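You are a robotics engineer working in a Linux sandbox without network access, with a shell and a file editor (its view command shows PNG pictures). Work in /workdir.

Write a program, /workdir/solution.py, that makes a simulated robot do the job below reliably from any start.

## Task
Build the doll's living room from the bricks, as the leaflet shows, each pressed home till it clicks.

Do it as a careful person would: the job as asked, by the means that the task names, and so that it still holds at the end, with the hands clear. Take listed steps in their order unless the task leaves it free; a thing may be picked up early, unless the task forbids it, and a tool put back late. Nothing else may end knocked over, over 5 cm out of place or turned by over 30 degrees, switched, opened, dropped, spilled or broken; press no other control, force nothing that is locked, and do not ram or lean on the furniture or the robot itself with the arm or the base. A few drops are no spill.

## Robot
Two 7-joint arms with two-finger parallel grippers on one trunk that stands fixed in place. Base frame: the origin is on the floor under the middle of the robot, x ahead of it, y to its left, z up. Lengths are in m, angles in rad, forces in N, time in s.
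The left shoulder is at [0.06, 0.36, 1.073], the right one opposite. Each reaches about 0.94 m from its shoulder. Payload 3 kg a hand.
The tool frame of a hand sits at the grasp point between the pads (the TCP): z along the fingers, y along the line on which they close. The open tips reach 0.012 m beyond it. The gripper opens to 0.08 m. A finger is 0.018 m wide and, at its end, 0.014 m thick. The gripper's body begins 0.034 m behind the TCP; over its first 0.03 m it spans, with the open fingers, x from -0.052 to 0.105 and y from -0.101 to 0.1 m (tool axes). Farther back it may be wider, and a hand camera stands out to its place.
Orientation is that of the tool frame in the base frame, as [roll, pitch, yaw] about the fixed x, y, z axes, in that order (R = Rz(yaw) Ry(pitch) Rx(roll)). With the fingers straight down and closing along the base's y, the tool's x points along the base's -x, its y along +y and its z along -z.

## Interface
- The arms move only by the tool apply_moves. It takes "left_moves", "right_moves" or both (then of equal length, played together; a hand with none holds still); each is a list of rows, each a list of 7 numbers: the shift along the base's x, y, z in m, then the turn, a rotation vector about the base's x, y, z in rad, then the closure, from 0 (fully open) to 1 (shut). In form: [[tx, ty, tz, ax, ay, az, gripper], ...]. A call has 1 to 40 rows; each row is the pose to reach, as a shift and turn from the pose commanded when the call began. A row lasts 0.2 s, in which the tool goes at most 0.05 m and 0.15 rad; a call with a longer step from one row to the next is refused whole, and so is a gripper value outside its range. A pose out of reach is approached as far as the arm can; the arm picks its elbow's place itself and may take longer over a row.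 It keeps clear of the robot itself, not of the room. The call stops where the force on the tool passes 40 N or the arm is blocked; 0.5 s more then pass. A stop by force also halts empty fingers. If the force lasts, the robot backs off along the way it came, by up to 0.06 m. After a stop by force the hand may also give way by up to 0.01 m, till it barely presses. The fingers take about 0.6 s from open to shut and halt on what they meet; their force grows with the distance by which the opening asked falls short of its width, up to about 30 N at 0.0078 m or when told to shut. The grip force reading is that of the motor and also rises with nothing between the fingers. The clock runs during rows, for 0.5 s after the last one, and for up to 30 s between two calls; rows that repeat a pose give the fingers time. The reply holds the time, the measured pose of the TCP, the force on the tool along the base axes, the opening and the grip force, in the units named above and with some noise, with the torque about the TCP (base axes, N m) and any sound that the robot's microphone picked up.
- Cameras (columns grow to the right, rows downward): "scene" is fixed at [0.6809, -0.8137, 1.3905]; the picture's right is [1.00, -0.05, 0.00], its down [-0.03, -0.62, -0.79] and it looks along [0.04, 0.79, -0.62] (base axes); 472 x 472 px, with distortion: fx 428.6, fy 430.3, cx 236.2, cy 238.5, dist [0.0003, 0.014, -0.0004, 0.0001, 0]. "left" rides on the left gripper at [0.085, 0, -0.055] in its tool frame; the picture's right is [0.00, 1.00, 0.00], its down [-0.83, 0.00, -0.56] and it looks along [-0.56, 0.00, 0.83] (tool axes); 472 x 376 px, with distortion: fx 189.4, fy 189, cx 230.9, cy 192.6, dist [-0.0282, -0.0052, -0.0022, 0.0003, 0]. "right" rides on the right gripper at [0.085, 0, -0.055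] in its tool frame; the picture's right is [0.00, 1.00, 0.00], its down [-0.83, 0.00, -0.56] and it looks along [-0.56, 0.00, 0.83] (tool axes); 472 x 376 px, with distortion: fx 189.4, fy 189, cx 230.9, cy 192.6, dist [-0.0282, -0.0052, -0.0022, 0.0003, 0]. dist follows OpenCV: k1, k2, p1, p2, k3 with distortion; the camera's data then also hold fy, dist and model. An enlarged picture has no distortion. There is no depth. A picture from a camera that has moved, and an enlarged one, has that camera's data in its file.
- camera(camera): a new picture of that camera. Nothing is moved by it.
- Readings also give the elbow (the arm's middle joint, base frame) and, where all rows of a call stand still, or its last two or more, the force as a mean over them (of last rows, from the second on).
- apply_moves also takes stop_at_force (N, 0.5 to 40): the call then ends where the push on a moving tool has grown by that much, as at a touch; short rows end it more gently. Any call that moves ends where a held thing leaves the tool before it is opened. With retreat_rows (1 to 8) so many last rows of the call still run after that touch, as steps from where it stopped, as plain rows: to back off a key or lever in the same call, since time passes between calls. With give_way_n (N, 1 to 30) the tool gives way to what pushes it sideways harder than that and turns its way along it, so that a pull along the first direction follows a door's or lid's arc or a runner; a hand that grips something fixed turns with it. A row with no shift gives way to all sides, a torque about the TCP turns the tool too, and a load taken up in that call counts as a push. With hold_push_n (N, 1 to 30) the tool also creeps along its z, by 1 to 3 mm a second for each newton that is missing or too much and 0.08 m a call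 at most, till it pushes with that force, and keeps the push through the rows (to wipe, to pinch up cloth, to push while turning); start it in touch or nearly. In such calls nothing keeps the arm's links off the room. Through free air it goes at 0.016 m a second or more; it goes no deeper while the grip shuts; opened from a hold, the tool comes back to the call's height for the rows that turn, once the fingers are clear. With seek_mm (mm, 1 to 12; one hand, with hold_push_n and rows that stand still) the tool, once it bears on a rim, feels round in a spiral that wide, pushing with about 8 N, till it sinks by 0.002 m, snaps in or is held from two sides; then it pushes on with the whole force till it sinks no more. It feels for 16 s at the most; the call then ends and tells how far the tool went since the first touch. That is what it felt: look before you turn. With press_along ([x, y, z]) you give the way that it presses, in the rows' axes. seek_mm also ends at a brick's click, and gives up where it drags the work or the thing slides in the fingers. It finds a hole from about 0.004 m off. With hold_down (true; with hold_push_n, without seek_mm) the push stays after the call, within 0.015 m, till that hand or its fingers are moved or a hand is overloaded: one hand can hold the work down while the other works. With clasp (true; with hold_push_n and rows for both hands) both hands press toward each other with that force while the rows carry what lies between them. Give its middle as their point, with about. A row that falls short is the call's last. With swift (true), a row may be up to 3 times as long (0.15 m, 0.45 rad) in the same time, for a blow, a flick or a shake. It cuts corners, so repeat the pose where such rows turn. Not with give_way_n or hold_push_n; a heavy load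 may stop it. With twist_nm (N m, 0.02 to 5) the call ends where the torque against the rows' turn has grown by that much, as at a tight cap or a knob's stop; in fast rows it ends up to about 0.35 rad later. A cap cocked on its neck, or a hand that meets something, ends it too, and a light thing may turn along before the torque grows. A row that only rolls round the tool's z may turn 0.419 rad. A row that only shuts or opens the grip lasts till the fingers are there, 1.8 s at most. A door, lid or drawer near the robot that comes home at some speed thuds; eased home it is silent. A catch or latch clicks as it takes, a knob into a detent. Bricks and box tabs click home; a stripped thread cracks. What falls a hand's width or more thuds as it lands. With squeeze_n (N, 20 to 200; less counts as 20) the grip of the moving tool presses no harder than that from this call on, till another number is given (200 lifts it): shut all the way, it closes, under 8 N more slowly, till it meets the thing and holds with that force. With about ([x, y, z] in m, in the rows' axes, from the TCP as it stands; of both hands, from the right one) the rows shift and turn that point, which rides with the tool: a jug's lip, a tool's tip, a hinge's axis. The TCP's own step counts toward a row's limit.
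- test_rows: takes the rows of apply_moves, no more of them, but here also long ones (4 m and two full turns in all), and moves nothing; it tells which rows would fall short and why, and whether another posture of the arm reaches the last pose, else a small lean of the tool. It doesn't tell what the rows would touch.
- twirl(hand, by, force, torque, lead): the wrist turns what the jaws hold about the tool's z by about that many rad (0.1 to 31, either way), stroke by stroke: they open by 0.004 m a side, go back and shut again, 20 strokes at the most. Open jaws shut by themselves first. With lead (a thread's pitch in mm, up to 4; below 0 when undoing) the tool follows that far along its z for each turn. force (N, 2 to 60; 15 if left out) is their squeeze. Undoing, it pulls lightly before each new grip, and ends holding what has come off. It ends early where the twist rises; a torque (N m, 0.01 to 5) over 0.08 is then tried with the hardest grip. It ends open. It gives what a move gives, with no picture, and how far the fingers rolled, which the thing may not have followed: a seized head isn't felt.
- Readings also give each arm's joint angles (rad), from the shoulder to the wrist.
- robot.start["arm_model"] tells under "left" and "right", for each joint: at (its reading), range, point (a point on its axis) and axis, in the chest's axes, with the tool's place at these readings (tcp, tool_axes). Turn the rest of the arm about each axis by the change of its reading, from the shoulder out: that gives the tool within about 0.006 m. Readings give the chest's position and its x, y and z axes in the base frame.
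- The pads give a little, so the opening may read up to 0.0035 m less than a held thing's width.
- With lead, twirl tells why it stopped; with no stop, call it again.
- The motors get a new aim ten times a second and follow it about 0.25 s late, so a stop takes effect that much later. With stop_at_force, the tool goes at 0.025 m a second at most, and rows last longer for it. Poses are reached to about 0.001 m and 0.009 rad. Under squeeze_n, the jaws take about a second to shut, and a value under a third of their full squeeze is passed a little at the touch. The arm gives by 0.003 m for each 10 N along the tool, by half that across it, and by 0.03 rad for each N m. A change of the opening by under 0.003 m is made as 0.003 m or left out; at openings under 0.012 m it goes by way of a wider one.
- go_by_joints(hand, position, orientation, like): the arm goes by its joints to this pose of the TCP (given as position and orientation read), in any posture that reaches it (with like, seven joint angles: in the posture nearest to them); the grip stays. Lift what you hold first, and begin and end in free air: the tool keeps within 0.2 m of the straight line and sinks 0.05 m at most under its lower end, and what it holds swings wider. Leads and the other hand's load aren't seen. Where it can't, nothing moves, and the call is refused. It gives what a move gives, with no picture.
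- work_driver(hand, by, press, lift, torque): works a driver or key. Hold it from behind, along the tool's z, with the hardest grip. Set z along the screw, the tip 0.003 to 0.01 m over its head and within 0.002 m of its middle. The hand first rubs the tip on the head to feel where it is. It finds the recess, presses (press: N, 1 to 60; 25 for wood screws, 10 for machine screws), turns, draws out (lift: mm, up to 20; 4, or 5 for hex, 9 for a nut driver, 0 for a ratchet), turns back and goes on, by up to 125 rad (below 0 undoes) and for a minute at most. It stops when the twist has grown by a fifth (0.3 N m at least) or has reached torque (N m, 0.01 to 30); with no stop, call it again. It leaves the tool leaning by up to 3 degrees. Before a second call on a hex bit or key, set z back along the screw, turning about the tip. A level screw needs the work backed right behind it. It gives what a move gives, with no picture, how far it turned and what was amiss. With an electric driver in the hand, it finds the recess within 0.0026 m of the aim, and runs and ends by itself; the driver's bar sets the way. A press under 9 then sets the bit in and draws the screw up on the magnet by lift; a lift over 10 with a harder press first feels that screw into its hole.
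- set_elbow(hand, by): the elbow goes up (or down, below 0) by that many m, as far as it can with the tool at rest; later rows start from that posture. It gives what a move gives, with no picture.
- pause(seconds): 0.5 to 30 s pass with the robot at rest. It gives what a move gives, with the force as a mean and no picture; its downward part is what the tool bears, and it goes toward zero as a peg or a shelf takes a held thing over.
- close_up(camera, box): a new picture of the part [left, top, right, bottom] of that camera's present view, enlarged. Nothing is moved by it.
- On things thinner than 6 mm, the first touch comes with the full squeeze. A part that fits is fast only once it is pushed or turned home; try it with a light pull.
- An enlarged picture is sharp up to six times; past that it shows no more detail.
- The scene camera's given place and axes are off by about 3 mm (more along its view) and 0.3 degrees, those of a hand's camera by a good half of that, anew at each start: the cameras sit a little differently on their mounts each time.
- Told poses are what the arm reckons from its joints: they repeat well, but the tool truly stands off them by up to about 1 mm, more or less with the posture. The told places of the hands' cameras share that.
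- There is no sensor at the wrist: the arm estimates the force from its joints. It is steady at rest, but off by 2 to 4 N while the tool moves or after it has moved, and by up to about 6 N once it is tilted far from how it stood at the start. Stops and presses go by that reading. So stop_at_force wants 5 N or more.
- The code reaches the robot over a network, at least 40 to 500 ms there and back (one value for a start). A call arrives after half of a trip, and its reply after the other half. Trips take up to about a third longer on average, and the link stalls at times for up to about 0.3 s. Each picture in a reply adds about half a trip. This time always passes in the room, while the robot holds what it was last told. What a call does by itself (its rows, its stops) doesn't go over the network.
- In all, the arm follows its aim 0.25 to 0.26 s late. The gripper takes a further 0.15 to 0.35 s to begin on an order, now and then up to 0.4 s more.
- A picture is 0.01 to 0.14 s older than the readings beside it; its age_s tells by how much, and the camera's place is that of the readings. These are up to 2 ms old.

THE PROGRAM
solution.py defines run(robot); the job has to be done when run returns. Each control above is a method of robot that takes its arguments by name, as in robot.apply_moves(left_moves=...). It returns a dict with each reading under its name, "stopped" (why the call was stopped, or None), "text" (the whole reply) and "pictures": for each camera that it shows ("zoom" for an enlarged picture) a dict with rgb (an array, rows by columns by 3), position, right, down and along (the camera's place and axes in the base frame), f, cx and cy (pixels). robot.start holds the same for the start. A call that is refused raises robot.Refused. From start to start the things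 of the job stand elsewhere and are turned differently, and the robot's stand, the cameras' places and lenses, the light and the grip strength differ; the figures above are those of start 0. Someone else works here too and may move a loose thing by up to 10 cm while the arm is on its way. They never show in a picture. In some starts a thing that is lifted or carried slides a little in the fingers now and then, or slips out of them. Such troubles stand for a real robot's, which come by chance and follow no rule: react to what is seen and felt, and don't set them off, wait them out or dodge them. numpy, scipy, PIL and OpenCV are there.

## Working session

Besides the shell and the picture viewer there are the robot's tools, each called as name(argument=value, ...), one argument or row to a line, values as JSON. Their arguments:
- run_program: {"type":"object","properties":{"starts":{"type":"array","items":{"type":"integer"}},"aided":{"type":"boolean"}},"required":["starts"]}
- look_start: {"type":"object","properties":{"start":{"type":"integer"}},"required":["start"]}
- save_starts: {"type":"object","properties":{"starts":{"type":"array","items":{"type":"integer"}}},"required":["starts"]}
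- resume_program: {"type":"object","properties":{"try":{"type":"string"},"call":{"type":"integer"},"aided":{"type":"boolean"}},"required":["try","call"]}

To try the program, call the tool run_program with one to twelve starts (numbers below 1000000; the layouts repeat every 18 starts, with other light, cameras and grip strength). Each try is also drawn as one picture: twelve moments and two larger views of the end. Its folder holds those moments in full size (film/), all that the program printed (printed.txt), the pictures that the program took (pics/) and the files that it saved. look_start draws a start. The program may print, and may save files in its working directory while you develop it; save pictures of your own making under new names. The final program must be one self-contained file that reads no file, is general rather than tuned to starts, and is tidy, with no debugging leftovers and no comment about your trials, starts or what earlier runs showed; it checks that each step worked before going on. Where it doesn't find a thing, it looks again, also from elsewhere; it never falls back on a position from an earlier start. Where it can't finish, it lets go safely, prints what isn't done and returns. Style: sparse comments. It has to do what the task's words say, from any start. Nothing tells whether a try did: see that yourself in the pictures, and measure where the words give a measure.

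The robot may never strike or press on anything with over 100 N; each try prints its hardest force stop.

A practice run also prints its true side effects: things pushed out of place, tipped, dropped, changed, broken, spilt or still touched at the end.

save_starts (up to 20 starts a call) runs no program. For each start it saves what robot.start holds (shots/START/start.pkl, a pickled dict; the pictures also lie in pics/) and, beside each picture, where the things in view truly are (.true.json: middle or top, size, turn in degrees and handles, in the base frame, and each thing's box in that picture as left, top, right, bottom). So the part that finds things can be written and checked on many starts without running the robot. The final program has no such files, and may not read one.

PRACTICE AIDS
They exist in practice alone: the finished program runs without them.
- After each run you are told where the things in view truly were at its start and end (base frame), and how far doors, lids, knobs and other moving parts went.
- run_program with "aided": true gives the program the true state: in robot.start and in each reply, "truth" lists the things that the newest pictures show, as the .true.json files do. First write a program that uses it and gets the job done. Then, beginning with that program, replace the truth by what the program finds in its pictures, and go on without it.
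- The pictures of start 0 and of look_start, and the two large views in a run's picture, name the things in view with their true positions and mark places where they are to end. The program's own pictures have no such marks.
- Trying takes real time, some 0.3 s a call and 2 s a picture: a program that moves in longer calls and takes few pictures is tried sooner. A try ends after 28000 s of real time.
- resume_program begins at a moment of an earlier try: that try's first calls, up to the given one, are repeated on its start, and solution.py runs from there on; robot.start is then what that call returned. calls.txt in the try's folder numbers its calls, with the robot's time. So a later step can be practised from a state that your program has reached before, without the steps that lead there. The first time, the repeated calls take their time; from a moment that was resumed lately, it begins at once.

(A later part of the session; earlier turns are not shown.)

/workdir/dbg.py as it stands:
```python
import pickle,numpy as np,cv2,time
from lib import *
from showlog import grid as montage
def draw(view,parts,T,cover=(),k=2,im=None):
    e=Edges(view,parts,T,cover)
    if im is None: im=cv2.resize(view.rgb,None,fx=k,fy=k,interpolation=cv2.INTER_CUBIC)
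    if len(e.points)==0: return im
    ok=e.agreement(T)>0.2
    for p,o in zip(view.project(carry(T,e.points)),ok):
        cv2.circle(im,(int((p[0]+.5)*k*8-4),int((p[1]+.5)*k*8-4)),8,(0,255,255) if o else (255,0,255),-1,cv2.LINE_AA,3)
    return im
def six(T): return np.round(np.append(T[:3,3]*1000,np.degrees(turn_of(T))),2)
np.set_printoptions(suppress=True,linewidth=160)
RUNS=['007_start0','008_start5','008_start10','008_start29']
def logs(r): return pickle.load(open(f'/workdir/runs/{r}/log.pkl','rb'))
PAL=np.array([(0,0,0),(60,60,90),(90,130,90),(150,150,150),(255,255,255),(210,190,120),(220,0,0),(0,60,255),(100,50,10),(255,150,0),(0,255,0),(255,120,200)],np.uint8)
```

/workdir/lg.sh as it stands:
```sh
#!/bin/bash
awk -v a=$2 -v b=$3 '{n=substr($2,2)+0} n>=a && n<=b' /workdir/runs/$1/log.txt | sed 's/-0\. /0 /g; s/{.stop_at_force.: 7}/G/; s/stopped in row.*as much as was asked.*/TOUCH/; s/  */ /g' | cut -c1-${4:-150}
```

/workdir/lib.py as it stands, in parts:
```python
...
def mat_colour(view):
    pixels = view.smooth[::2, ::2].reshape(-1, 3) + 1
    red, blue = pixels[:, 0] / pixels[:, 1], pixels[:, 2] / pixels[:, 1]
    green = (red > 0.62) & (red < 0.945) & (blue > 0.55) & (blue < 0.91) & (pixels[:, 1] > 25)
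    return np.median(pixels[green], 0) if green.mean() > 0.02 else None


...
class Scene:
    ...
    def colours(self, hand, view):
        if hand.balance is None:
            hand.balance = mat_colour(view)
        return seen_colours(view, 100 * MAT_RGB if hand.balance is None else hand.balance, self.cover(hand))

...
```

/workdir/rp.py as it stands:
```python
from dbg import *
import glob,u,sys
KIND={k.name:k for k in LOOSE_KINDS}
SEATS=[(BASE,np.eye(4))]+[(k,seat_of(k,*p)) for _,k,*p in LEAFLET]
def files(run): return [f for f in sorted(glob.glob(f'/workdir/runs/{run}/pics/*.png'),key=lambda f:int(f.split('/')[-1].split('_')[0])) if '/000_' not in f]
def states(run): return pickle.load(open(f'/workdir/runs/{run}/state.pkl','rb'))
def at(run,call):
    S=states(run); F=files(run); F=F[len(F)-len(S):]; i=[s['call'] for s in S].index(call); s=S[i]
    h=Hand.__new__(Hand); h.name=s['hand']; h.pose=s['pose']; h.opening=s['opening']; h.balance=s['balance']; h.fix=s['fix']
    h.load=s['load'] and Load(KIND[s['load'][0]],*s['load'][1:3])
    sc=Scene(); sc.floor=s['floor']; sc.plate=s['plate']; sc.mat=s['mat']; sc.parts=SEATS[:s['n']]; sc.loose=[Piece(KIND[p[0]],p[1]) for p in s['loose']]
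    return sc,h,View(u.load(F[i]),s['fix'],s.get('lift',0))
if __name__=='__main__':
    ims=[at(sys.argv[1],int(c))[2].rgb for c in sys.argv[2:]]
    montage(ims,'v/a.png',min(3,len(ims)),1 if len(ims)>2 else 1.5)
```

run_program(
  starts=[200,201,202,203,204,205,206,207,208,209,210,211],
)

```text
start 200: the program ran to its end; ended at 1211 s after 582 calls; force stops 0; side effects: none; picture: runs/016_start200/film.png
truly, at the start (base frame, m): beige base plate middle [0.76, -0.017, 0.751], turned -89.0 degrees; red two-by-three brick middle [0.875, 0.351, 0.758], turned -89.0 degrees; red two-by-three brick middle [0.753, 0.345, 0.758], turned 93.0 degrees; red two-by-three brick middle [0.766, -0.188, 0.758], turned 89.0 degrees; red two-by-three brick middle [0.71, -0.378, 0.758], turned 90.0 degrees; red two-by-three brick middle [0.831, -0.187, 0.758], turned -89.0 degrees; red two-by-three brick middle [0.751, 0.27, 0.758], turned -88.0 degrees; blue two-by-two building tile middle [0.816, 0.281, 0.749], turned 89.0 degrees; white two-by-two building tile middle [0.766, -0.257, 0.749], turned -85.0 degrees; white two-by-two building tile middle [0.835, -0.331, 0.749], turned -93.0 degrees; blue two-by-two building tile middle [0.691, 0.167, 0.749], turned 91.0 degrees; red one-by-four brick middle [0.68, 0.246, 0.758], turned 91.0 degrees; red one-by-four brick middle [0.678, 0.34, 0.758], turned 92.0 degrees; red two-by-three brick middle [0.81, 0.349, 0.758], turned 95.0 degrees; red two-by-three brick middle [0.828, -0.262, 0.758], turned -87.0 degrees; white two-by-two brick middle [0.879, 0.282, 0.758], turned 92.0 degrees
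truly, at the end (base frame, m): beige base plate middle [0.693, 0.013, 0.751], turned -89.0 degrees; red two-by-three brick middle [0.875, 0.351, 0.758], turned -89.0 degrees; red two-by-three brick middle [0.731, 0.094, 0.764], turned 1.0 degrees; red two-by-three brick middle [0.734, -0.002, 0.764], turned -179.0 degrees; red two-by-three brick middle [0.734, -0.034, 0.764], turned -179.0 degrees; red two-by-three brick middle [0.735, -0.066, 0.764], turned -179.0 degrees; red two-by-three brick middle [0.865, 0.175, 0.758], turned 107.0 degrees; blue two-by-two building tile middle [0.817, 0.281, 0.749], turned 89.0 degrees; white two-by-two building tile middle [0.725, 0.03, 0.775], turned -89.0 degrees; white two-by-two building tile middle [0.765, -0.162, 0.749], turned -63.0 degrees; blue two-by-two building tile middle [0.692, 0.167, 0.749], turned 91.0 degrees; red one-by-four brick middle [0.681, 0.246, 0.758], turned 91.0 degrees; red one-by-four brick middle [0.678, 0.34, 0.758], turned 92.0 degrees; red two-by-three brick middle [0.733, 0.03, 0.764], turned -179.0 degrees; red two-by-three brick middle [0.732, 0.062, 0.764], turned 1.0 degrees; white two-by-two brick middle [0.879, 0.283, 0.758], turned 92.0 degrees
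trying again: injected drop
trying again: the grip on the red 2x3 brick missed
trying again: injected drop
trying again: injected drop
trying again: injected drop
trying again: the white tile is no longer there
trying again: the white tile is no longer there
trying again: the white tile is no longer there
trying again: the white tile is no longer there
trying again: the white tile is no longer there
trying again: the white tile is no longer there
trying again: the white tile is no longer there
trying again: the white tile is no longer there
stopped: the white tile is no longer there
not built: the last 13 pieces of the leaflet, from the white tile on
clicks 7 pulled [-0.071  0.029  0.   ]
sim 1210 real 2735

start 201: the program ran to its end; ended at 3821 s after 1796 calls; force stops 0; side effects: none; picture: runs/016_start201/film.png
truly, at the start (base frame, m): beige base plate middle [0.76, -0.007, 0.751], turned -89.0 degrees; red two-by-three brick middle [0.873, 0.362, 0.758], turned -89.0 degrees; red two-by-three brick middle [0.751, 0.356, 0.758], turned 93.0 degrees; red two-by-three brick middle [0.767, -0.177, 0.758], turned 89.0 degrees; red two-by-three brick middle [0.712, -0.367, 0.758], turned 91.0 degrees; red two-by-three brick middle [0.832, -0.176, 0.758], turned -89.0 degrees; red two-by-three brick middle [0.75, 0.28, 0.758], turned -87.0 degrees; blue two-by-two building tile middle [0.815, 0.292, 0.749], turned 89.0 degrees; white two-by-two building tile middle [0.767, -0.247, 0.749], turned -85.0 degrees; white two-by-two building tile middle [0.837, -0.32, 0.749], turned -92.0 degrees; blue two-by-two building tile middle [0.691, 0.177, 0.749], turned 92.0 degrees; red one-by-four brick middle [0.679, 0.256, 0.758], turned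 91.0 degrees; red one-by-four brick middle [0.676, 0.35, 0.758], turned 93.0 degrees; red two-by-three brick middle [0.809, 0.36, 0.758], turned 95.0 degrees; red two-by-three brick middle [0.829, -0.251, 0.758], turned -87.0 degrees; white two-by-two brick middle [0.877, 0.293, 0.758], turned 92.0 degrees
truly, at the end (base frame, m): beige base plate middle [0.762, -0.002, 0.751], turned -93.0 degrees; red two-by-three brick middle [0.798, -0.084, 0.784], turned -3.0 degrees; red two-by-three brick middle [0.806, 0.076, 0.764], turned 177.0 degrees; red two-by-three brick middle [0.804, 0.044, 0.764], turned 177.0 degrees; red two-by-three brick middle [0.8, -0.052, 0.764], turned 177.0 degrees; red two-by-three brick middle [0.798, -0.084, 0.764], turned 177.0 degrees; red two-by-three brick middle [0.806, 0.076, 0.783], turned -3.0 degrees; blue two-by-two building tile middle [0.792, -0.051, 0.775], turned 177.0 degrees; white two-by-two building tile middle [0.795, 0.013, 0.775], turned -93.0 degrees; white two-by-two building tile middle [0.793, -0.019, 0.775], turned -3.0 degrees; blue two-by-two building tile middle [0.796, 0.045, 0.775], turned 87.0 degrees; red one-by-four brick middle [0.819, 0.027, 0.783], turned 87.0 degrees; red one-by-four brick middle [0.816, -0.036, 0.783], turned 87.0 degrees; red two-by-three brick middle [0.803, 0.012, 0.764], turned -3.0 degrees; red two-by-three brick middle [0.801, -0.02, 0.764], turned -3.0 degrees; white two-by-two brick middle [0.732, 0.048, 0.764], turned 87.0 degrees
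trying again: injected drop
trying again: injected drop
trying again: injected drop
trying again: injected drop
trying again: injected drop
trying again: injected drop
trying again: injected drop
trying again: injected drop
trying again: injected drop
trying again: injected drop
trying again: injected drop
trying again: stopped in row 15 (left hand): the held thing left the tool; the commanded pose is now the measured one
trying again: the pink round plate is not seen plainly
trying again: the pink round plate is not seen plainly
trying again: the pink round plate is not seen plainly
trying again: the pink round plate is not seen plainly
trying again: the place on the mat is not free
trying again: the place on the mat is not free
trying again: stopped in row 1 (left hand): the held thing left the tool; the commanded pose is now the measured one
stopped: the pink round plate is not seen plainly
not built: the last 1 pieces of the leaflet, from the pink round plate on
clicks 19 pulled [-0.002  0.006  0.   ]
sim 3820 real 7953

start 202: the program ran to its end; ended at 3210 s after 1597 calls; force stops 0; side effects: none; picture: runs/016_start202/film.png
truly, at the start (base frame, m): beige base plate middle [0.749, -0.016, 0.751], turned -94.0 degrees; red two-by-three brick middle [0.891, 0.342, 0.758], turned -94.0 degrees; red two-by-three brick middle [0.77, 0.346, 0.758], turned 89.0 degrees; red two-by-three brick middle [0.741, -0.187, 0.758], turned 85.0 degrees; red two-by-three brick middle [0.671, -0.372, 0.758], turned 86.0 degrees; red two-by-three brick middle [0.806, -0.191, 0.758], turned -94.0 degrees; red two-by-three brick middle [0.762, 0.271, 0.758], turned -92.0 degrees; blue two-by-two building tile middle [0.828, 0.277, 0.749],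 turned 85.0 degrees; white two-by-two building tile middle [0.736, -0.256, 0.749], turned -89.0 degrees; white two-by-two building tile middle [0.799, -0.335, 0.749], turned -97.0 degrees; blue two-by-two building tile middle [0.694, 0.173, 0.749], turned 87.0 degrees; red one-by-four brick middle [0.69, 0.252, 0.758], turned 87.0 degrees; red one-by-four brick middle [0.694, 0.346, 0.758], turned 88.0 degrees; red two-by-three brick middle [0.827, 0.345, 0.758], turned 91.0 degrees; red two-by-three brick middle [0.798, -0.265, 0.758], turned -92.0 degrees; white two-by-two brick middle [0.89, 0.273, 0.758], turned 87.0 degrees
truly, at the end (base frame, m): beige base plate middle [0.678, -0.019, 0.751], turned -92.0 degrees; red two-by-three brick middle [0.892, 0.342, 0.758], turned -94.0 degrees; red two-by-three brick middle [0.72, 0.028, 0.764], turned 178.0 degrees; red two-by-three brick middle [0.718, -0.036, 0.764], turned 178.0 degrees; red two-by-three brick middle [0.672, -0.372, 0.758], turned 86.0 degrees; red two-by-three brick middle [0.715, -0.1, 0.764], turned 178.0 degrees; red two-by-three brick middle [0.721, 0.06, 0.764], turned 178.0 degrees; blue two-by-two building tile middle [0.708, -0.068, 0.775], turned 178.0 degrees; white two-by-two building tile middle [0.711, -0.004, 0.775], turned -92.0 degrees; white two-by-two building tile middle [0.71, -0.036, 0.775], turned -2.0 degrees; blue two-by-two building tile middle [0.702, 0.166, 0.749], turned -92.0 degrees; red one-by-four brick middle [0.69, 0.252, 0.758], turned 87.0 degrees; red one-by-four brick middle [0.695, 0.346, 0.758], turned 88.0 degrees; red two-by-three brick middle [0.719, -0.004, 0.764], turned -2.0 degrees; red two-by-three brick middle [0.716, -0.068, 0.764], turned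 178.0 degrees; white two-by-two brick middle [0.891, 0.273, 0.758], turned 87.0 degrees
trying again: injected drop
trying again: injected drop
trying again: injected drop
trying again: injected drop
trying again: the blue tile does not go onto its studs
trying again: the blue tile does not go onto its studs
trying again: the blue tile does not go onto its studs
trying again: the blue tile does not go onto its studs
trying again: the blue tile does not go onto its studs
trying again: the blue tile does not go onto its studs
trying again: the fingers met something on the way down
trying again: the blue tile does not go onto its studs
stopped: the blue tile does not go onto its studs
not built: the last 11 pieces of the leaflet, from the blue tile on
clicks 9 pulled [-0.062  0.026  0.   ]
sim 3210 real 6729

start 203: the program ran to its end; ended at 1494 s after 833 calls; force stops 0; side effects: none; picture: runs/016_start203/film.png
truly, at the start (base frame, m): beige base plate middle [0.751, -0.057, 0.751], turned -90.0 degrees; red two-by-three brick middle [0.872, 0.31, 0.758], turned -90.0 degrees; red two-by-three brick middle [0.75, 0.306, 0.758], turned 92.0 degrees; red two-by-three brick middle [0.754, -0.227, 0.758], turned 88.0 degrees; red two-by-three brick middle [0.695, -0.416, 0.758], turned 89.0 degrees; red two-by-three brick middle [0.819, -0.227, 0.758], turned -90.0 degrees; red two-by-three brick middle [0.747, 0.23, 0.758], turned -88.0 degrees; blue two-by-two building tile middle [0.812, 0.24, 0.749], turned 88.0 degrees; white two-by-two building tile middle [0.753, -0.297, 0.749], turned -86.0 degrees; white two-by-two building tile middle [0.821, -0.372, 0.749], turned -93.0 degrees; blue two-by-two building tile middle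 [0.685, 0.129, 0.749], turned 90.0 degrees; red one-by-four brick middle [0.676, 0.208, 0.758], turned 90.0 degrees; red one-by-four brick middle [0.674, 0.302, 0.758], turned 91.0 degrees; red two-by-three brick middle [0.807, 0.309, 0.758], turned 94.0 degrees; red two-by-three brick middle [0.815, -0.302, 0.758], turned -88.0 degrees; white two-by-two brick middle [0.875, 0.241, 0.758], turned 91.0 degrees
truly, at the end (base frame, m): beige base plate middle [0.723, -0.038, 0.751], turned -89.0 degrees; red two-by-three brick middle [0.763, 0.042, 0.783], turned 1.0 degrees; red two-by-three brick middle [0.763, 0.042, 0.764], turned 1.0 degrees; red two-by-three brick middle [0.764, -0.054, 0.764], turned -179.0 degrees; red two-by-three brick middle [0.764, -0.118, 0.783], turned 1.0 degrees; red two-by-three brick middle [0.764, -0.118, 0.764], turned -179.0 degrees; red two-by-three brick middle [0.763, 0.01, 0.764], turned 1.0 degrees; blue two-by-two building tile middle [0.755, 0.01, 0.775], turned 1.0 degrees; white two-by-two building tile middle [0.755, -0.022, 0.775], turned -89.0 degrees; white two-by-two building tile middle [0.756, -0.054, 0.775], turned -179.0 degrees; blue two-by-two building tile middle [0.756, -0.086, 0.775], turned 91.0 degrees; red one-by-four brick middle [0.78, -0.07, 0.783], turned 91.0 degrees; red one-by-four brick middle [0.779, -0.006, 0.783], turned -89.0 degrees; red two-by-three brick middle [0.763, -0.022, 0.764], turned 1.0 degrees; red two-by-three brick middle [0.764, -0.086, 0.764], turned -179.0 degrees; white two-by-two brick middle [0.691, 0.009, 0.764], turned 91.0 degrees
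trying again: injected drop
trying again: the red 2x3 brick is no longer there
trying again: injected drop
trying again: injected drop
trying again: injected drop
trying again: injected drop
trying again: injected drop
trying again: the place on the mat is not free
trying again: the place on the mat is not free
trying again: injected drop
the living room is built
clicks 20 pulled [-0.029  0.02   0.   ]
sim 1494 real 3673

start 204: the program ran to its end; ended at 902 s after 486 calls; force stops 0; side effects: none; picture: runs/016_start204/film.png
truly, at the start (base frame, m): beige base plate middle [0.745, -0.046, 0.751], turned -90.0 degrees; red two-by-three brick middle [0.865, 0.32, 0.758], turned -90.0 degrees; red two-by-three brick middle [0.743, 0.316, 0.758], turned 92.0 degrees; red two-by-three brick middle [0.748, -0.217, 0.758], turned 88.0 degrees; red two-by-three brick middle [0.69, -0.406, 0.758], turned 90.0 degrees; red two-by-three brick middle [0.814, -0.217, 0.758], turned -90.0 degrees; red two-by-three brick middle [0.74, 0.241, 0.758], turned -88.0 degrees; blue two-by-two building tile middle [0.805, 0.251, 0.749], turned 88.0 degrees; white two-by-two building tile middle [0.748, -0.287, 0.749], turned -86.0 degrees; white two-by-two building tile middle [0.816, -0.361, 0.749], turned -93.0 degrees; blue two-by-two building tile middle [0.679, 0.139, 0.749], turned 90.0 degrees; red one-by-four brick middle [0.669, 0.217, 0.758], turned 90.0 degrees; red one-by-four brick middle [0.668, 0.312, 0.758], turned 91.0 degrees; red two-by-three brick middle [0.8, 0.319, 0.758], turned 94.0 degrees; red two-by-three brick middle [0.81, -0.292, 0.758], turned -88.0 degrees; white two-by-two brick middle [0.868, 0.252, 0.758], turned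 91.0 degrees
truly, at the end (base frame, m): beige base plate middle [0.687, 0.004, 0.751], turned -91.0 degrees; red two-by-three brick middle [0.865, 0.32, 0.758], turned -90.0 degrees; red two-by-three brick middle [0.728, 0.051, 0.764], turned 179.0 degrees; red two-by-three brick middle [0.727, -0.013, 0.764], turned 179.0 degrees; red two-by-three brick middle [0.691, -0.406, 0.758], turned 90.0 degrees; red two-by-three brick middle [0.727, -0.045, 0.764], turned 179.0 degrees; red two-by-three brick middle [0.728, 0.083, 0.764], turned -1.0 degrees; blue two-by-two building tile middle [0.806, 0.251, 0.749], turned 88.0 degrees; white two-by-two building tile middle [0.719, 0.019, 0.775], turned -91.0 degrees; white two-by-two building tile middle [0.744, -0.188, 0.749], turned -149.0 degrees; blue two-by-two building tile middle [0.679, 0.139, 0.749], turned 90.0 degrees; red one-by-four brick middle [0.669, 0.217, 0.758], turned 90.0 degrees; red one-by-four brick middle [0.668, 0.312, 0.758], turned 91.0 degrees; red two-by-three brick middle [0.727, 0.019, 0.764], turned -1.0 degrees; red two-by-three brick middle [0.726, -0.077, 0.764], turned -1.0 degrees; white two-by-two brick middle [0.868, 0.252, 0.758], turned 91.0 degrees
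trying again: injected drop
trying again: the red 2x3 brick is no longer there
trying again: injected drop
trying again: injected drop
trying again: injected drop
trying again: the white tile is no longer there
trying again: the white tile is no longer there
trying again: the white tile is no longer there
trying again: the white tile is no longer there
trying again: the white tile is no longer there
trying again: the white tile is no longer there
trying again: the white tile is no longer there
trying again: the white tile is no longer there
stopped: the white tile is no longer there
not built: the last 13 pieces of the leaflet, from the white tile on
clicks 7 pulled [-0.06   0.047  0.   ]
sim 902 real 2164

start 205: the program ran to its end; ended at 3812 s after 1776 calls; force stops 0; side effects: none; picture: runs/016_start205/film.png
truly, at the start (base frame, m): beige base plate middle [0.765, -0.034, 0.751], turned -91.0 degrees; red two-by-three brick middle [0.892, 0.33, 0.758], turned -91.0 degrees; red two-by-three brick middle [0.771, 0.329, 0.758], turned 91.0 degrees; red two-by-three brick middle [0.764, -0.205, 0.758], turned 87.0 degrees; red two-by-three brick middle [0.702, -0.392, 0.758], turned 88.0 degrees; red two-by-three brick middle [0.829, -0.206, 0.758], turned -91.0 degrees; red two-by-three brick middle [0.766, 0.253, 0.758], turned -90.0 degrees; blue two-by-two building tile middle [0.832, 0.262, 0.749], turned 87.0 degrees; white two-by-two building tile middle [0.762, -0.274, 0.749], turned -87.0 degrees; white two-by-two building tile middle [0.828, -0.35, 0.749], turned -95.0 degrees; blue two-by-two building tile middle [0.703, 0.153, 0.749], turned 89.0 degrees; red one-by-four brick middle [0.694, 0.232, 0.758], turned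 89.0 degrees; red one-by-four brick middle [0.695, 0.326, 0.758], turned 90.0 degrees; red two-by-three brick middle [0.828, 0.33, 0.758], turned 93.0 degrees; red two-by-three brick middle [0.824, -0.281, 0.758], turned -89.0 degrees; white two-by-two brick middle [0.894, 0.261, 0.758], turned 90.0 degrees
truly, at the end (base frame, m): beige base plate middle [0.672, -0.038, 0.751], turned -92.0 degrees; red two-by-three brick middle [0.893, 0.33, 0.758], turned -91.0 degrees; red two-by-three brick middle [0.714, 0.009, 0.764], turned 178.0 degrees; red two-by-three brick middle [0.712, -0.055, 0.764], turned 178.0 degrees; red two-by-three brick middle [0.702, -0.392, 0.758], turned 88.0 degrees; red two-by-three brick middle [0.711, -0.087, 0.764], turned 178.0 degrees; red two-by-three brick middle [0.715, 0.041, 0.764], turned -2.0 degrees; blue two-by-two building tile middle [0.703, -0.087, 0.775], turned 178.0 degrees; white two-by-two building tile middle [0.705, -0.023, 0.775], turned -92.0 degrees; white two-by-two building tile middle [0.704, -0.055, 0.775], turned 178.0 degrees; blue two-by-two building tile middle [0.815, -0.164, 0.749], turned -91.0 degrees; red one-by-four brick middle [0.695, 0.232, 0.758], turned 89.0 degrees; red one-by-four brick middle [0.696, 0.326, 0.758], turned 90.0 degrees; red two-by-three brick middle [0.713, -0.023, 0.764], turned -2.0 degrees; red two-by-three brick middle [0.709, -0.119, 0.764], turned 178.0 degrees; white two-by-two brick middle [0.894, 0.261, 0.758], turned 90.0 degrees
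trying again: injected drop
trying again: injected drop
trying again: injected drop
trying again: what is in the way can't be gripped
trying again: what is in the way can't be gripped
trying again: the blue tile does not go onto its studs
trying again: the blue tile does not go onto its studs
trying again: the blue tile does not go onto its studs
trying again: the blue tile does not go onto its studs
trying again: the blue tile does not go onto its studs
trying again: the blue tile does not go onto its studs
trying again: the blue tile does not go onto its studs
trying again: the blue tile does not go onto its studs
trying again: the blue tile does not go onto its studs
stopped: the blue tile does not go onto its studs
not built: the last 11 pieces of the leaflet, from the blue tile on
clicks 9 pulled [-0.08   0.039  0.   ]
sim 3812 real 8356

start 206: the program ran to its end; ended at 2677 s after 1349 calls; force stops 0; side effects: none; picture: runs/016_start206/film.png
truly, at the start (base frame, m): beige base plate middle [0.752, 0.013, 0.751], turned -93.0 degrees; red two-by-three brick middle [0.89, 0.373, 0.758], turned -93.0 degrees; red two-by-three brick middle [0.768, 0.376, 0.758], turned 89.0 degrees; red two-by-three brick middle [0.747, -0.157, 0.758], turned 85.0 degrees; red two-by-three brick middle [0.679, -0.343, 0.758], turned 87.0 degrees; red two-by-three brick middle [0.812, -0.161, 0.758], turned -93.0 degrees; red two-by-three brick middle [0.762, 0.3, 0.758], turned -91.0 degrees; blue two-by-two building tile middle [0.828, 0.307, 0.749], turned 85.0 degrees; white two-by-two building tile middle [0.742, -0.227, 0.749], turned -89.0 degrees; white two-by-two building tile middle [0.807, -0.305, 0.749], turned -96.0 degrees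; blue two-by-two building tile middle [0.696, 0.202, 0.749], turned 88.0 degrees; red one-by-four brick middle [0.69, 0.281, 0.758], turned 87.0 degrees; red one-by-four brick middle [0.693, 0.375, 0.758], turned 89.0 degrees; red two-by-three brick middle [0.826, 0.376, 0.758], turned 91.0 degrees; red two-by-three brick middle [0.804, -0.235, 0.758], turned -91.0 degrees; white two-by-two brick middle [0.89, 0.305, 0.758], turned 88.0 degrees
truly, at the end (base frame, m): beige base plate middle [0.688, 0.007, 0.751], turned -93.0 degrees; red two-by-three brick middle [0.891, 0.373, 0.758], turned -93.0 degrees; red two-by-three brick middle [0.732, 0.085, 0.764], turned -3.0 degrees; red two-by-three brick middle [0.727, -0.011, 0.764], turned 177.0 degrees; red two-by-three brick middle [0.679, -0.343, 0.758], turned 87.0 degrees; red two-by-three brick middle [0.726, -0.043, 0.764], turned 177.0 degrees; red two-by-three brick middle [0.73, 0.053, 0.764], turned -3.0 degrees; blue two-by-two building tile middle [0.718, -0.042, 0.775], turned 177.0 degrees; white two-by-two building tile middle [0.721, 0.022, 0.775], turned -93.0 degrees; white two-by-two building tile middle [0.719, -0.01, 0.775], turned 177.0 degrees; blue two-by-two building tile middle [0.752, 0.391, 0.749], turned 90.0 degrees; red one-by-four brick middle [0.69, 0.281, 0.758], turned 87.0 degrees; red one-by-four brick middle [0.693, 0.375, 0.758], turned 89.0 degrees; red two-by-three brick middle [0.729, 0.021, 0.764], turned -3.0 degrees; red two-by-three brick middle [0.724, -0.075, 0.764], turned -3.0 degrees; white two-by-two brick middle [0.89, 0.305, 0.758], turned 88.0 degrees
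trying again: injected drop
trying again: injected drop
trying again: injected drop
trying again: injected drop
trying again: injected drop
trying again: injected drop
trying again: the blue tile does not go onto its studs
trying again: the grip on the blue tile missed
trying again: the grip on the blue tile missed
trying again: stopped in row 1 (left hand): the held thing left the tool; the commanded pose is now the measured one
trying again: the grip on the blue tile missed
trying again: the blue tile does not go onto its studs
trying again: stopped in row 10 (left hand): the held thing left the tool; the commanded pose is now the measured one
trying again: the blue tile does not go onto its studs
stopped: stopped in row 5 (left hand): the held thing left the tool; the commanded pose is now the measured one
not built: the last 11 pieces of the leaflet, from the blue tile on
clicks 9 pulled [-0.06  0.    0.  ]
sim 2677 real 5771

start 207: the program ran to its end; ended at 150 s after 113 calls; force stops 0; side effects: none; picture: runs/016_start207/film.png
truly, at the start (base frame, m): beige base plate middle [0.76, -0.065, 0.751], turned -92.0 degrees; red two-by-three brick middle [0.889, 0.298, 0.758], turned -91.0 degrees; red two-by-three brick middle [0.767, 0.297, 0.758], turned 91.0 degrees; red two-by-three brick middle [0.758, -0.236, 0.758], turned 87.0 degrees; red two-by-three brick middle [0.696, -0.423, 0.758], turned 88.0 degrees; red two-by-three brick middle [0.824, -0.237, 0.758], turned -92.0 degrees; red two-by-three brick middle [0.762, 0.222, 0.758], turned -90.0 degrees; blue two-by-two building tile middle [0.828, 0.23, 0.749], turned 87.0 degrees; white two-by-two building tile middle [0.756, -0.305, 0.749], turned -87.0 degrees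; white two-by-two building tile middle [0.822, -0.382, 0.749], turned -95.0 degrees; blue two-by-two building tile middle [0.698, 0.122, 0.749], turned 89.0 degrees; red one-by-four brick middle [0.69, 0.201, 0.758], turned 89.0 degrees; red one-by-four brick middle [0.691, 0.295, 0.758], turned 90.0 degrees; red two-by-three brick middle [0.824, 0.299, 0.758], turned 93.0 degrees; red two-by-three brick middle [0.818, -0.312, 0.758], turned -90.0 degrees; white two-by-two brick middle [0.89, 0.23, 0.758], turned 89.0 degrees
truly, at the end (base frame, m): beige base plate middle [0.76, -0.065, 0.751], turned -92.0 degrees; red two-by-three brick middle [0.889, 0.298, 0.758], turned -91.0 degrees; red two-by-three brick middle [0.767, 0.297, 0.758], turned 91.0 degrees; red two-by-three brick middle [0.758, -0.236, 0.758], turned 87.0 degrees; red two-by-three brick middle [0.696, -0.423, 0.758], turned 88.0 degrees; red two-by-three brick middle [0.824, -0.237, 0.758], turned -92.0 degrees; red two-by-three brick middle [0.762, 0.222, 0.758], turned -90.0 degrees; blue two-by-two building tile middle [0.828, 0.23, 0.749], turned 87.0 degrees; white two-by-two building tile middle [0.756, -0.305, 0.749], turned -87.0 degrees; white two-by-two building tile middle [0.822, -0.382, 0.749], turned -95.0 degrees; blue two-by-two building tile middle [0.698, 0.122, 0.749], turned 89.0 degrees; red one-by-four brick middle [0.69, 0.201, 0.758], turned 89.0 degrees; red one-by-four brick middle [0.691, 0.295, 0.758], turned 90.0 degrees; red two-by-three brick middle [0.824, 0.299, 0.758], turned 93.0 degrees; red two-by-three brick middle [0.818, -0.312, 0.758], turned -90.0 degrees; white two-by-two brick middle [0.89, 0.23, 0.758], turned 89.0 degrees
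trying again: the base plate is not to be seen
trying again: the base plate is not to be seen
trying again: the base plate is not to be seen
trying again: the base plate is not to be seen
trying again: the base plate is not to be seen
trying again: the base plate is not to be seen
trying again: the base plate is not to be seen
trying again: the base plate is not to be seen
trying again: the base plate is not to be seen
stopped: the base plate is not to be seen
not built: the last 20 pieces of the leaflet, from the red 2x3 brick on
clicks 0 pulled [0. 0. 0.]
sim 149 real 179

start 208: the program ran to its end; ended at 4968 s after 2202 calls; force stops 0; side effects: none; picture: runs/016_start208/film.png
truly, at the start (base frame, m): beige base plate middle [0.747, -0.043, 0.751], turned -90.0 degrees; red two-by-three brick middle [0.865, 0.324, 0.758], turned -90.0 degrees; red two-by-three brick middle [0.743, 0.32, 0.758], turned 93.0 degrees; red two-by-three brick middle [0.75, -0.213, 0.758], turned 88.0 degrees; red two-by-three brick middle [0.693, -0.402, 0.758], turned 90.0 degrees; red two-by-three brick middle [0.815, -0.213, 0.758], turned -90.0 degrees; red two-by-three brick middle [0.741, 0.244, 0.758], turned -88.0 degrees; blue two-by-two building tile middle [0.806, 0.255, 0.749], turned 88.0 degrees; white two-by-two building tile middle [0.75, -0.283, 0.749], turned -86.0 degrees; white two-by-two building tile middle [0.818, -0.357, 0.749], turned -93.0 degrees; blue two-by-two building tile middle [0.68, 0.143, 0.749], turned 91.0 degrees; red one-by-four brick middle [0.67, 0.221, 0.758], turned 91.0 degrees; red one-by-four brick middle [0.668, 0.315, 0.758], turned 92.0 degrees; red two-by-three brick middle [0.801, 0.323, 0.758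], turned 95.0 degrees; red two-by-three brick middle [0.812, -0.288, 0.758], turned -88.0 degrees; white two-by-two brick middle [0.868, 0.256, 0.758], turned 91.0 degrees
truly, at the end (base frame, m): beige base plate middle [0.747, -0.025, 0.751], turned -93.0 degrees; red two-by-three brick middle [0.791, 0.053, 0.783], turned 177.0 degrees; red two-by-three brick middle [0.788, -0.011, 0.764], turned -3.0 degrees; red two-by-three brick middle [0.786, -0.043, 0.764], turned 177.0 degrees; red two-by-three brick middle [0.784, -0.075, 0.764], turned 177.0 degrees; red two-by-three brick middle [0.782, -0.107, 0.764], turned -3.0 degrees; red two-by-three brick middle [0.782, -0.107, 0.783], turned -3.0 degrees; blue two-by-two building tile middle [0.782, 0.022, 0.775], turned -3.0 degrees; white two-by-two building tile middle [0.78, -0.01, 0.775], turned -93.0 degrees; white two-by-two building tile middle [0.778, -0.042, 0.775], turned 177.0 degrees; blue two-by-two building tile middle [0.776, -0.074, 0.775], turned 87.0 degrees; red one-by-four brick middle [0.801, -0.06, 0.783], turned 87.0 degrees; red one-by-four brick middle [0.805, 0.004, 0.783], turned -93.0 degrees; red two-by-three brick middle [0.79, 0.021, 0.764], turned 177.0 degrees; red two-by-three brick middle [0.791, 0.053, 0.764], turned -3.0 degrees; white two-by-two brick middle [0.869, 0.256, 0.758], turned 91.0 degrees
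trying again: injected drop
trying again: the place on the mat is not free
trying again: the grip on the red 2x3 brick missed
trying again: the place on the mat is not free
trying again: stopped in row 7 (left hand): the held thing left the tool; the commanded pose is now the measured one
trying again: injected drop
trying again: injected drop
trying again: injected drop
trying again: injected drop
trying again: injected drop
trying again: the red 2x3 brick is not seen plainly
trying again: the red 2x3 brick is not seen plainly
trying again: injected drop
trying again: injected drop
trying again: injected drop
trying again: the white 2x2 brick can't be gripped
trying again: the white 2x2 brick is not seen plainly
trying again: the white 2x2 brick is not seen plainly
trying again: the white 2x2 brick is not seen plainly
trying again: the white 2x2 brick is not seen plainly
trying again: the white 2x2 brick is not seen plainly
trying again: the white 2x2 brick is not seen plainly
trying again: the white 2x2 brick is not seen plainly
stopped: the white 2x2 brick is not seen plainly
not built: the last 5 pieces of the leaflet, from the white 2x2 brick on
clicks 15 pulled [-0.016  0.02   0.   ]
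sim 4968 real 9721

start 209: the program ran to its end; ended at 1086 s after 485 calls; force stops 0; side effects: none; picture: runs/016_start209/film.png
truly, at the start (base frame, m): beige base plate middle [0.754, 0.053, 0.751], turned -94.0 degrees; red two-by-three brick middle [0.898, 0.411, 0.758], turned -94.0 degrees; red two-by-three brick middle [0.777, 0.415, 0.758], turned 88.0 degrees; red two-by-three brick middle [0.745, -0.117, 0.758], turned 84.0 degrees; red two-by-three brick middle [0.674, -0.302, 0.758], turned 85.0 degrees; red two-by-three brick middle [0.81, -0.122, 0.758], turned -94.0 degrees; red two-by-three brick middle [0.769, 0.34, 0.758], turned -92.0 degrees; blue two-by-two building tile middle [0.834, 0.346, 0.749], turned 84.0 degrees; white two-by-two building tile middle [0.739, -0.187, 0.749], turned -90.0 degrees; white two-by-two building tile middle [0.802, -0.266, 0.749], turned -97.0 degrees; blue two-by-two building tile middle [0.7, 0.243, 0.749], turned 86.0 degrees; red one-by-four brick middle [0.696, 0.322, 0.758], turned 86.0 degrees; red one-by-four brick middle [0.701, 0.416, 0.758], turned 87.0 degrees; red two-by-three brick middle [0.834, 0.414, 0.758], turned 90.0 degrees; red two-by-three brick middle [0.801, -0.196, 0.758], turned -92.0 degrees; white two-by-two brick middle [0.897, 0.342, 0.758], turned 87.0 degrees
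truly, at the end (base frame, m): beige base plate middle [0.696, 0.035, 0.751], turned -95.0 degrees; red two-by-three brick middle [0.898, 0.411, 0.758], turned -94.0 degrees; red two-by-three brick middle [0.74, 0.079, 0.764], turned 175.0 degrees; red two-by-three brick middle [0.735, 0.015, 0.764], turned 175.0 degrees; red two-by-three brick middle [0.732, -0.017, 0.764], turned -5.0 degrees; red two-by-three brick middle [0.81, -0.122, 0.758], turned -94.0 degrees; red two-by-three brick middle [0.743, 0.111, 0.764], turned 175.0 degrees; blue two-by-two building tile middle [0.834, 0.346, 0.749], turned 84.0 degrees; white two-by-two building tile middle [0.726, -0.302, 0.749], turned 122.0 degrees; white two-by-two building tile middle [0.73, 0.048, 0.775], turned -5.0 degrees; blue two-by-two building tile middle [0.7, 0.243, 0.749], turned 86.0 degrees; red one-by-four brick middle [0.696, 0.322, 0.758], turned 86.0 degrees; red one-by-four brick middle [0.701, 0.416, 0.758], turned 87.0 degrees; red two-by-three brick middle [0.737, 0.047, 0.764], turned -5.0 degrees; red two-by-three brick middle [0.729, -0.049, 0.764], turned -5.0 degrees; white two-by-two brick middle [0.897, 0.342, 0.758], turned 87.0 degrees
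trying again: stopped in row 6 (right hand): the held thing left the tool; the commanded pose is now the measured one
trying again: stopped in row 5 (right hand): the held thing left the tool; the commanded pose is now the measured one
trying again: the grip on the white tile missed
trying again: the white tile is no longer there
trying again: the white tile is no longer there
trying again: the white tile is no longer there
trying again: the white tile is no longer there
trying again: the white tile is no longer there
trying again: the white tile is no longer there
trying again: the white tile is no longer there
trying again: the white tile is no longer there
trying again: the white tile is no longer there
stopped: the white tile is no longer there
not built: the last 13 pieces of the leaflet, from the white tile on
clicks 7 pulled [-0.061 -0.019  0.   ]
sim 1086 real 2429

start 210: the program ran to its end; ended at 3307 s after 1559 calls; force stops 1, the hardest at 40 N; side effects: none; picture: runs/016_start210/film.png
truly, at the start (base frame, m): beige base plate middle [0.746, 0.045, 0.751], turned -92.0 degrees; red two-by-three brick middle [0.88, 0.406, 0.758], turned -92.0 degrees; red two-by-three brick middle [0.758, 0.407, 0.758], turned 90.0 degrees; red two-by-three brick middle [0.743, -0.126, 0.758], turned 86.0 degrees; red two-by-three brick middle [0.677, -0.313, 0.758], turned 87.0 degrees; red two-by-three brick middle [0.808, -0.129, 0.758], turned -92.0 degrees; red two-by-three brick middle [0.753, 0.332, 0.758], turned -91.0 degrees; blue two-by-two building tile middle [0.818, 0.339, 0.749], turned 86.0 degrees; white two-by-two building tile middle [0.739, -0.195, 0.749], turned -88.0 degrees; white two-by-two building tile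 middle [0.804, -0.273, 0.749], turned -96.0 degrees; blue two-by-two building tile middle [0.687, 0.233, 0.749], turned 88.0 degrees; red one-by-four brick middle [0.681, 0.311, 0.758], turned 88.0 degrees; red one-by-four brick middle [0.683, 0.405, 0.758], turned 89.0 degrees; red two-by-three brick middle [0.816, 0.408, 0.758], turned 92.0 degrees; red two-by-three brick middle [0.801, -0.203, 0.758], turned -90.0 degrees; white two-by-two brick middle [0.881, 0.338, 0.758], turned 89.0 degrees
truly, at the end (base frame, m): beige base plate middle [0.69, 0.016, 0.751], turned -97.0 degrees; red two-by-three brick middle [0.881, 0.406, 0.758], turned -92.0 degrees; red two-by-three brick middle [0.735, 0.059, 0.764], turned 173.0 degrees; red two-by-three brick middle [0.728, -0.005, 0.764], turned 173.0 degrees; red two-by-three brick middle [0.678, -0.313, 0.758], turned 87.0 degrees; red two-by-three brick middle [0.72, -0.068, 0.764], turned 173.0 degrees; red two-by-three brick middle [0.739, 0.091, 0.764], turned -7.0 degrees; blue two-by-two building tile middle [0.716, -0.036, 0.775], turned 173.0 degrees; white two-by-two building tile middle [0.723, 0.028, 0.775], turned -97.0 degrees; white two-by-two building tile middle [0.72, -0.004, 0.775], turned -97.0 degrees; blue two-by-two building tile middle [0.731, 0.21, 0.749], turned 12.0 degrees; red one-by-four brick middle [0.681, 0.311, 0.758], turned 88.0 degrees; red one-by-four brick middle [0.683, 0.406, 0.758], turned 89.0 degrees; red two-by-three brick middle [0.731, 0.027, 0.764], turned -7.0 degrees; red two-by-three brick middle [0.724, -0.037, 0.764], turned -7.0 degrees; white two-by-two brick middle [0.881, 0.338, 0.758], turned 89.0 degrees
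trying again: injected drop
trying again: the white tile is no longer there
trying again: injected drop
trying again: the place on the mat is not free
trying again: the place on the mat is not free
trying again: the place on the mat is not free
trying again: the green round brick is not seen plainly
trying again: the blue tile has slid in the fingers
trying again: injected drop
trying again: stopped in row 12 (left hand): the held thing left the tool; the commanded pose is now the measured one
trying again: stopped in row 12 (left hand): the held thing left the tool; the commanded pose is now the measured one
trying again: the blue tile does not go onto its studs
trying again: the blue tile does not go onto its studs
trying again: the blue tile does not go onto its studs
trying again: the blue tile does not go onto its studs
trying again: the blue tile does not go onto its studs
trying again: the blue tile does not go onto its studs
stopped: stopped in row 13 (left hand): the held thing left the tool; the commanded pose is now the measured one
not built: the last 11 pieces of the leaflet, from the blue tile on
clicks 9 pulled [-0.055 -0.009  0.   ]
sim 3307 real 6927

start 211: the program ran to its end; ended at 2308 s after 1182 calls; force stops 0; side effects: none; picture: runs/016_start211/film.png
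truly, at the start (base frame, m): beige base plate middle [0.738, -0.033, 0.751], turned -93.0 degrees; red two-by-three brick middle [0.875, 0.328, 0.758], turned -93.0 degrees; red two-by-three brick middle [0.753, 0.33, 0.758], turned 90.0 degrees; red two-by-three brick middle [0.732, -0.203, 0.758], turned 85.0 degrees; red two-by-three brick middle [0.665, -0.389, 0.758], turned 87.0 degrees; red two-by-three brick middle [0.797, -0.206, 0.758], turned -93.0 degrees; red two-by-three brick middle [0.747, 0.254, 0.758], turned -91.0 degrees; blue two-by-two building tile middle [0.812, 0.261, 0.749], turned 85.0 degrees; white two-by-two building tile middle [0.728, -0.273, 0.749], turned -89.0 degrees; white two-by-two building tile middle [0.792, -0.351, 0.749], turned -96.0 degrees; blue two-by-two building tile middle [0.68, 0.156, 0.749], turned 88.0 degrees; red one-by-four brick middle [0.674, 0.235, 0.758], turned 88.0 degrees; red one-by-four brick middle [0.678, 0.329, 0.758], turned 89.0 degrees; red two-by-three brick middle [0.81, 0.33, 0.758], turned 92.0 degrees; red two-by-three brick middle [0.79, -0.281, 0.758], turned -91.0 degrees; white two-by-two brick middle [0.875, 0.259, 0.758], turned 88.0 degrees
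truly, at the end (base frame, m): beige base plate middle [0.735, -0.036, 0.751], turned -94.0 degrees; red two-by-three brick middle [0.781, 0.04, 0.783], turned -4.0 degrees; red two-by-three brick middle [0.779, 0.008, 0.764], turned 176.0 degrees; red two-by-three brick middle [0.774, -0.055, 0.764], turned 176.0 degrees; red two-by-three brick middle [0.769, -0.119, 0.783], turned -4.0 degrees; red two-by-three brick middle [0.769, -0.119, 0.764], turned 176.0 degrees; red two-by-three brick middle [0.781, 0.04, 0.764], turned 176.0 degrees; blue two-by-two building tile middle [0.771, 0.009, 0.775], turned -4.0 degrees; white two-by-two building tile middle [0.769, -0.023, 0.775], turned -95.0 degrees; white two-by-two building tile middle [0.766, -0.055, 0.775], turned 175.0 degrees; blue two-by-two building tile middle [0.764, -0.087, 0.775], turned 86.0 degrees; red one-by-four brick middle [0.789, -0.073, 0.783], turned 86.0 degrees; red one-by-four brick middle [0.794, -0.009, 0.783], turned 86.0 degrees; red two-by-three brick middle [0.777, -0.024, 0.764], turned -4.0 degrees; red two-by-three brick middle [0.772, -0.087, 0.764], turned -4.0 degrees; white two-by-two brick middle [0.707, 0.014, 0.764], turned 86.0 degrees
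trying again: injected drop
trying again: injected drop
trying again: injected drop
trying again: injected drop
trying again: injected drop
trying again: injected drop
trying again: the brown 2x2 brick is not seen plainly
trying again: the grip on the brown 2x2 brick missed
trying again: injected drop
trying again: injected drop
trying again: injected drop
the living room is built
clicks 20 pulled [-0.002 -0.004  0.   ]
sim 2308 real 4963
```

```bash
cd /workdir; cp -r src src_016; ./lg.sh 016_start207 0 14 170; python3 - <<'E'
from rp import *
ims=[]
for s in states('016_start207')[:3]:
    sc,h,v=at('016_start207',s['call']); print(h.balance, mat_colour(v))
    ims+=[v.rgb,PAL[sc.colours(h,v)[0]]]
montage(ims,'v/a.png',2,1)
E
```

```text
 2.9 #1 mv l 11 [ 28.5 314.7 -69.4] [ 0. 0 0.] -> [0.5994, 0.4202, 0.9897] F [-1.8, 0.1, 1.1] o 0.08 0.1 
 4.9 #2 mv r 7 [ 83.4 -136.3 -15.8] [ 0. 0. -0.] -> [0.5997, -0.4206, 0.9896] F [-0.7, 0.5, -0.9] o 0.08 0.1 
 4.9 #2 survey 
 7.1 #3 mv l 8 [ 120.6 -160.2 -9.7] [0. 0. 0.] -> [0.7203, 0.2597, 0.9801] F [-1.7, 0.3, 0.1] o 0.08 0.1 
 7.1 #4 camera {'camera': 'left'} 
 9.5 #5 mv l 7 [ -21. -179. -0.7] [0 0. 0.] -> [0.7, 0.0809, 0.9794] F [-1.4, 0.4, 0.5] o 0.08 0.2 
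 9.5 #6 camera {'camera': 'left'} 
 12.9 #7 mv l 12 [ 19.1 359.8 -0.3] [0. 0. 0.] -> [0.7188, 0.4411, 0.9792] F [-2.2, 0.4, 0.5] o 0.08 0.1 
 12.9 #8 camera {'camera': 'left'} 
 15.8 #9 mv l 9 [-159.6 -180.5 0. ] [0. 0. 0.] -> [0.5586, 0.2599, 0.9791] F [-0.7, 0.0, -0.4] o 0.08 0.2 
 15.8 #10 camera {'camera': 'left'} 
 18.6 #11 mv l 9 [240.3 40.9 -0.1] [0 0. -0.] -> [0.7996, 0.3014, 0.9789] F [-2.4, -0.1, -1.0] o 0.08 0.1 
 18.6 #12 camera {'camera': 'left'} 
 18.6 #12 SETBACK in survey the base plate is not to be seen
 18.6 #12 recover 
 19.8 #13 mv l 1 [0. 0. 0.] [0 0 -0.] -> [0.7994, 0.3012, 0.9789] F [-2.2, -0.3, -0.7] o 0.08 0.0 
 19.8 #13 survey 
 21.4 #14 mv l 5 [-80. -40.4 0.5] [0. 0. 0.] -> [0.7192, 0.2611, 0.9791] F [-1.1, 0.4, -0.5] o 0.08 0.1 
None None
None None
None None
```

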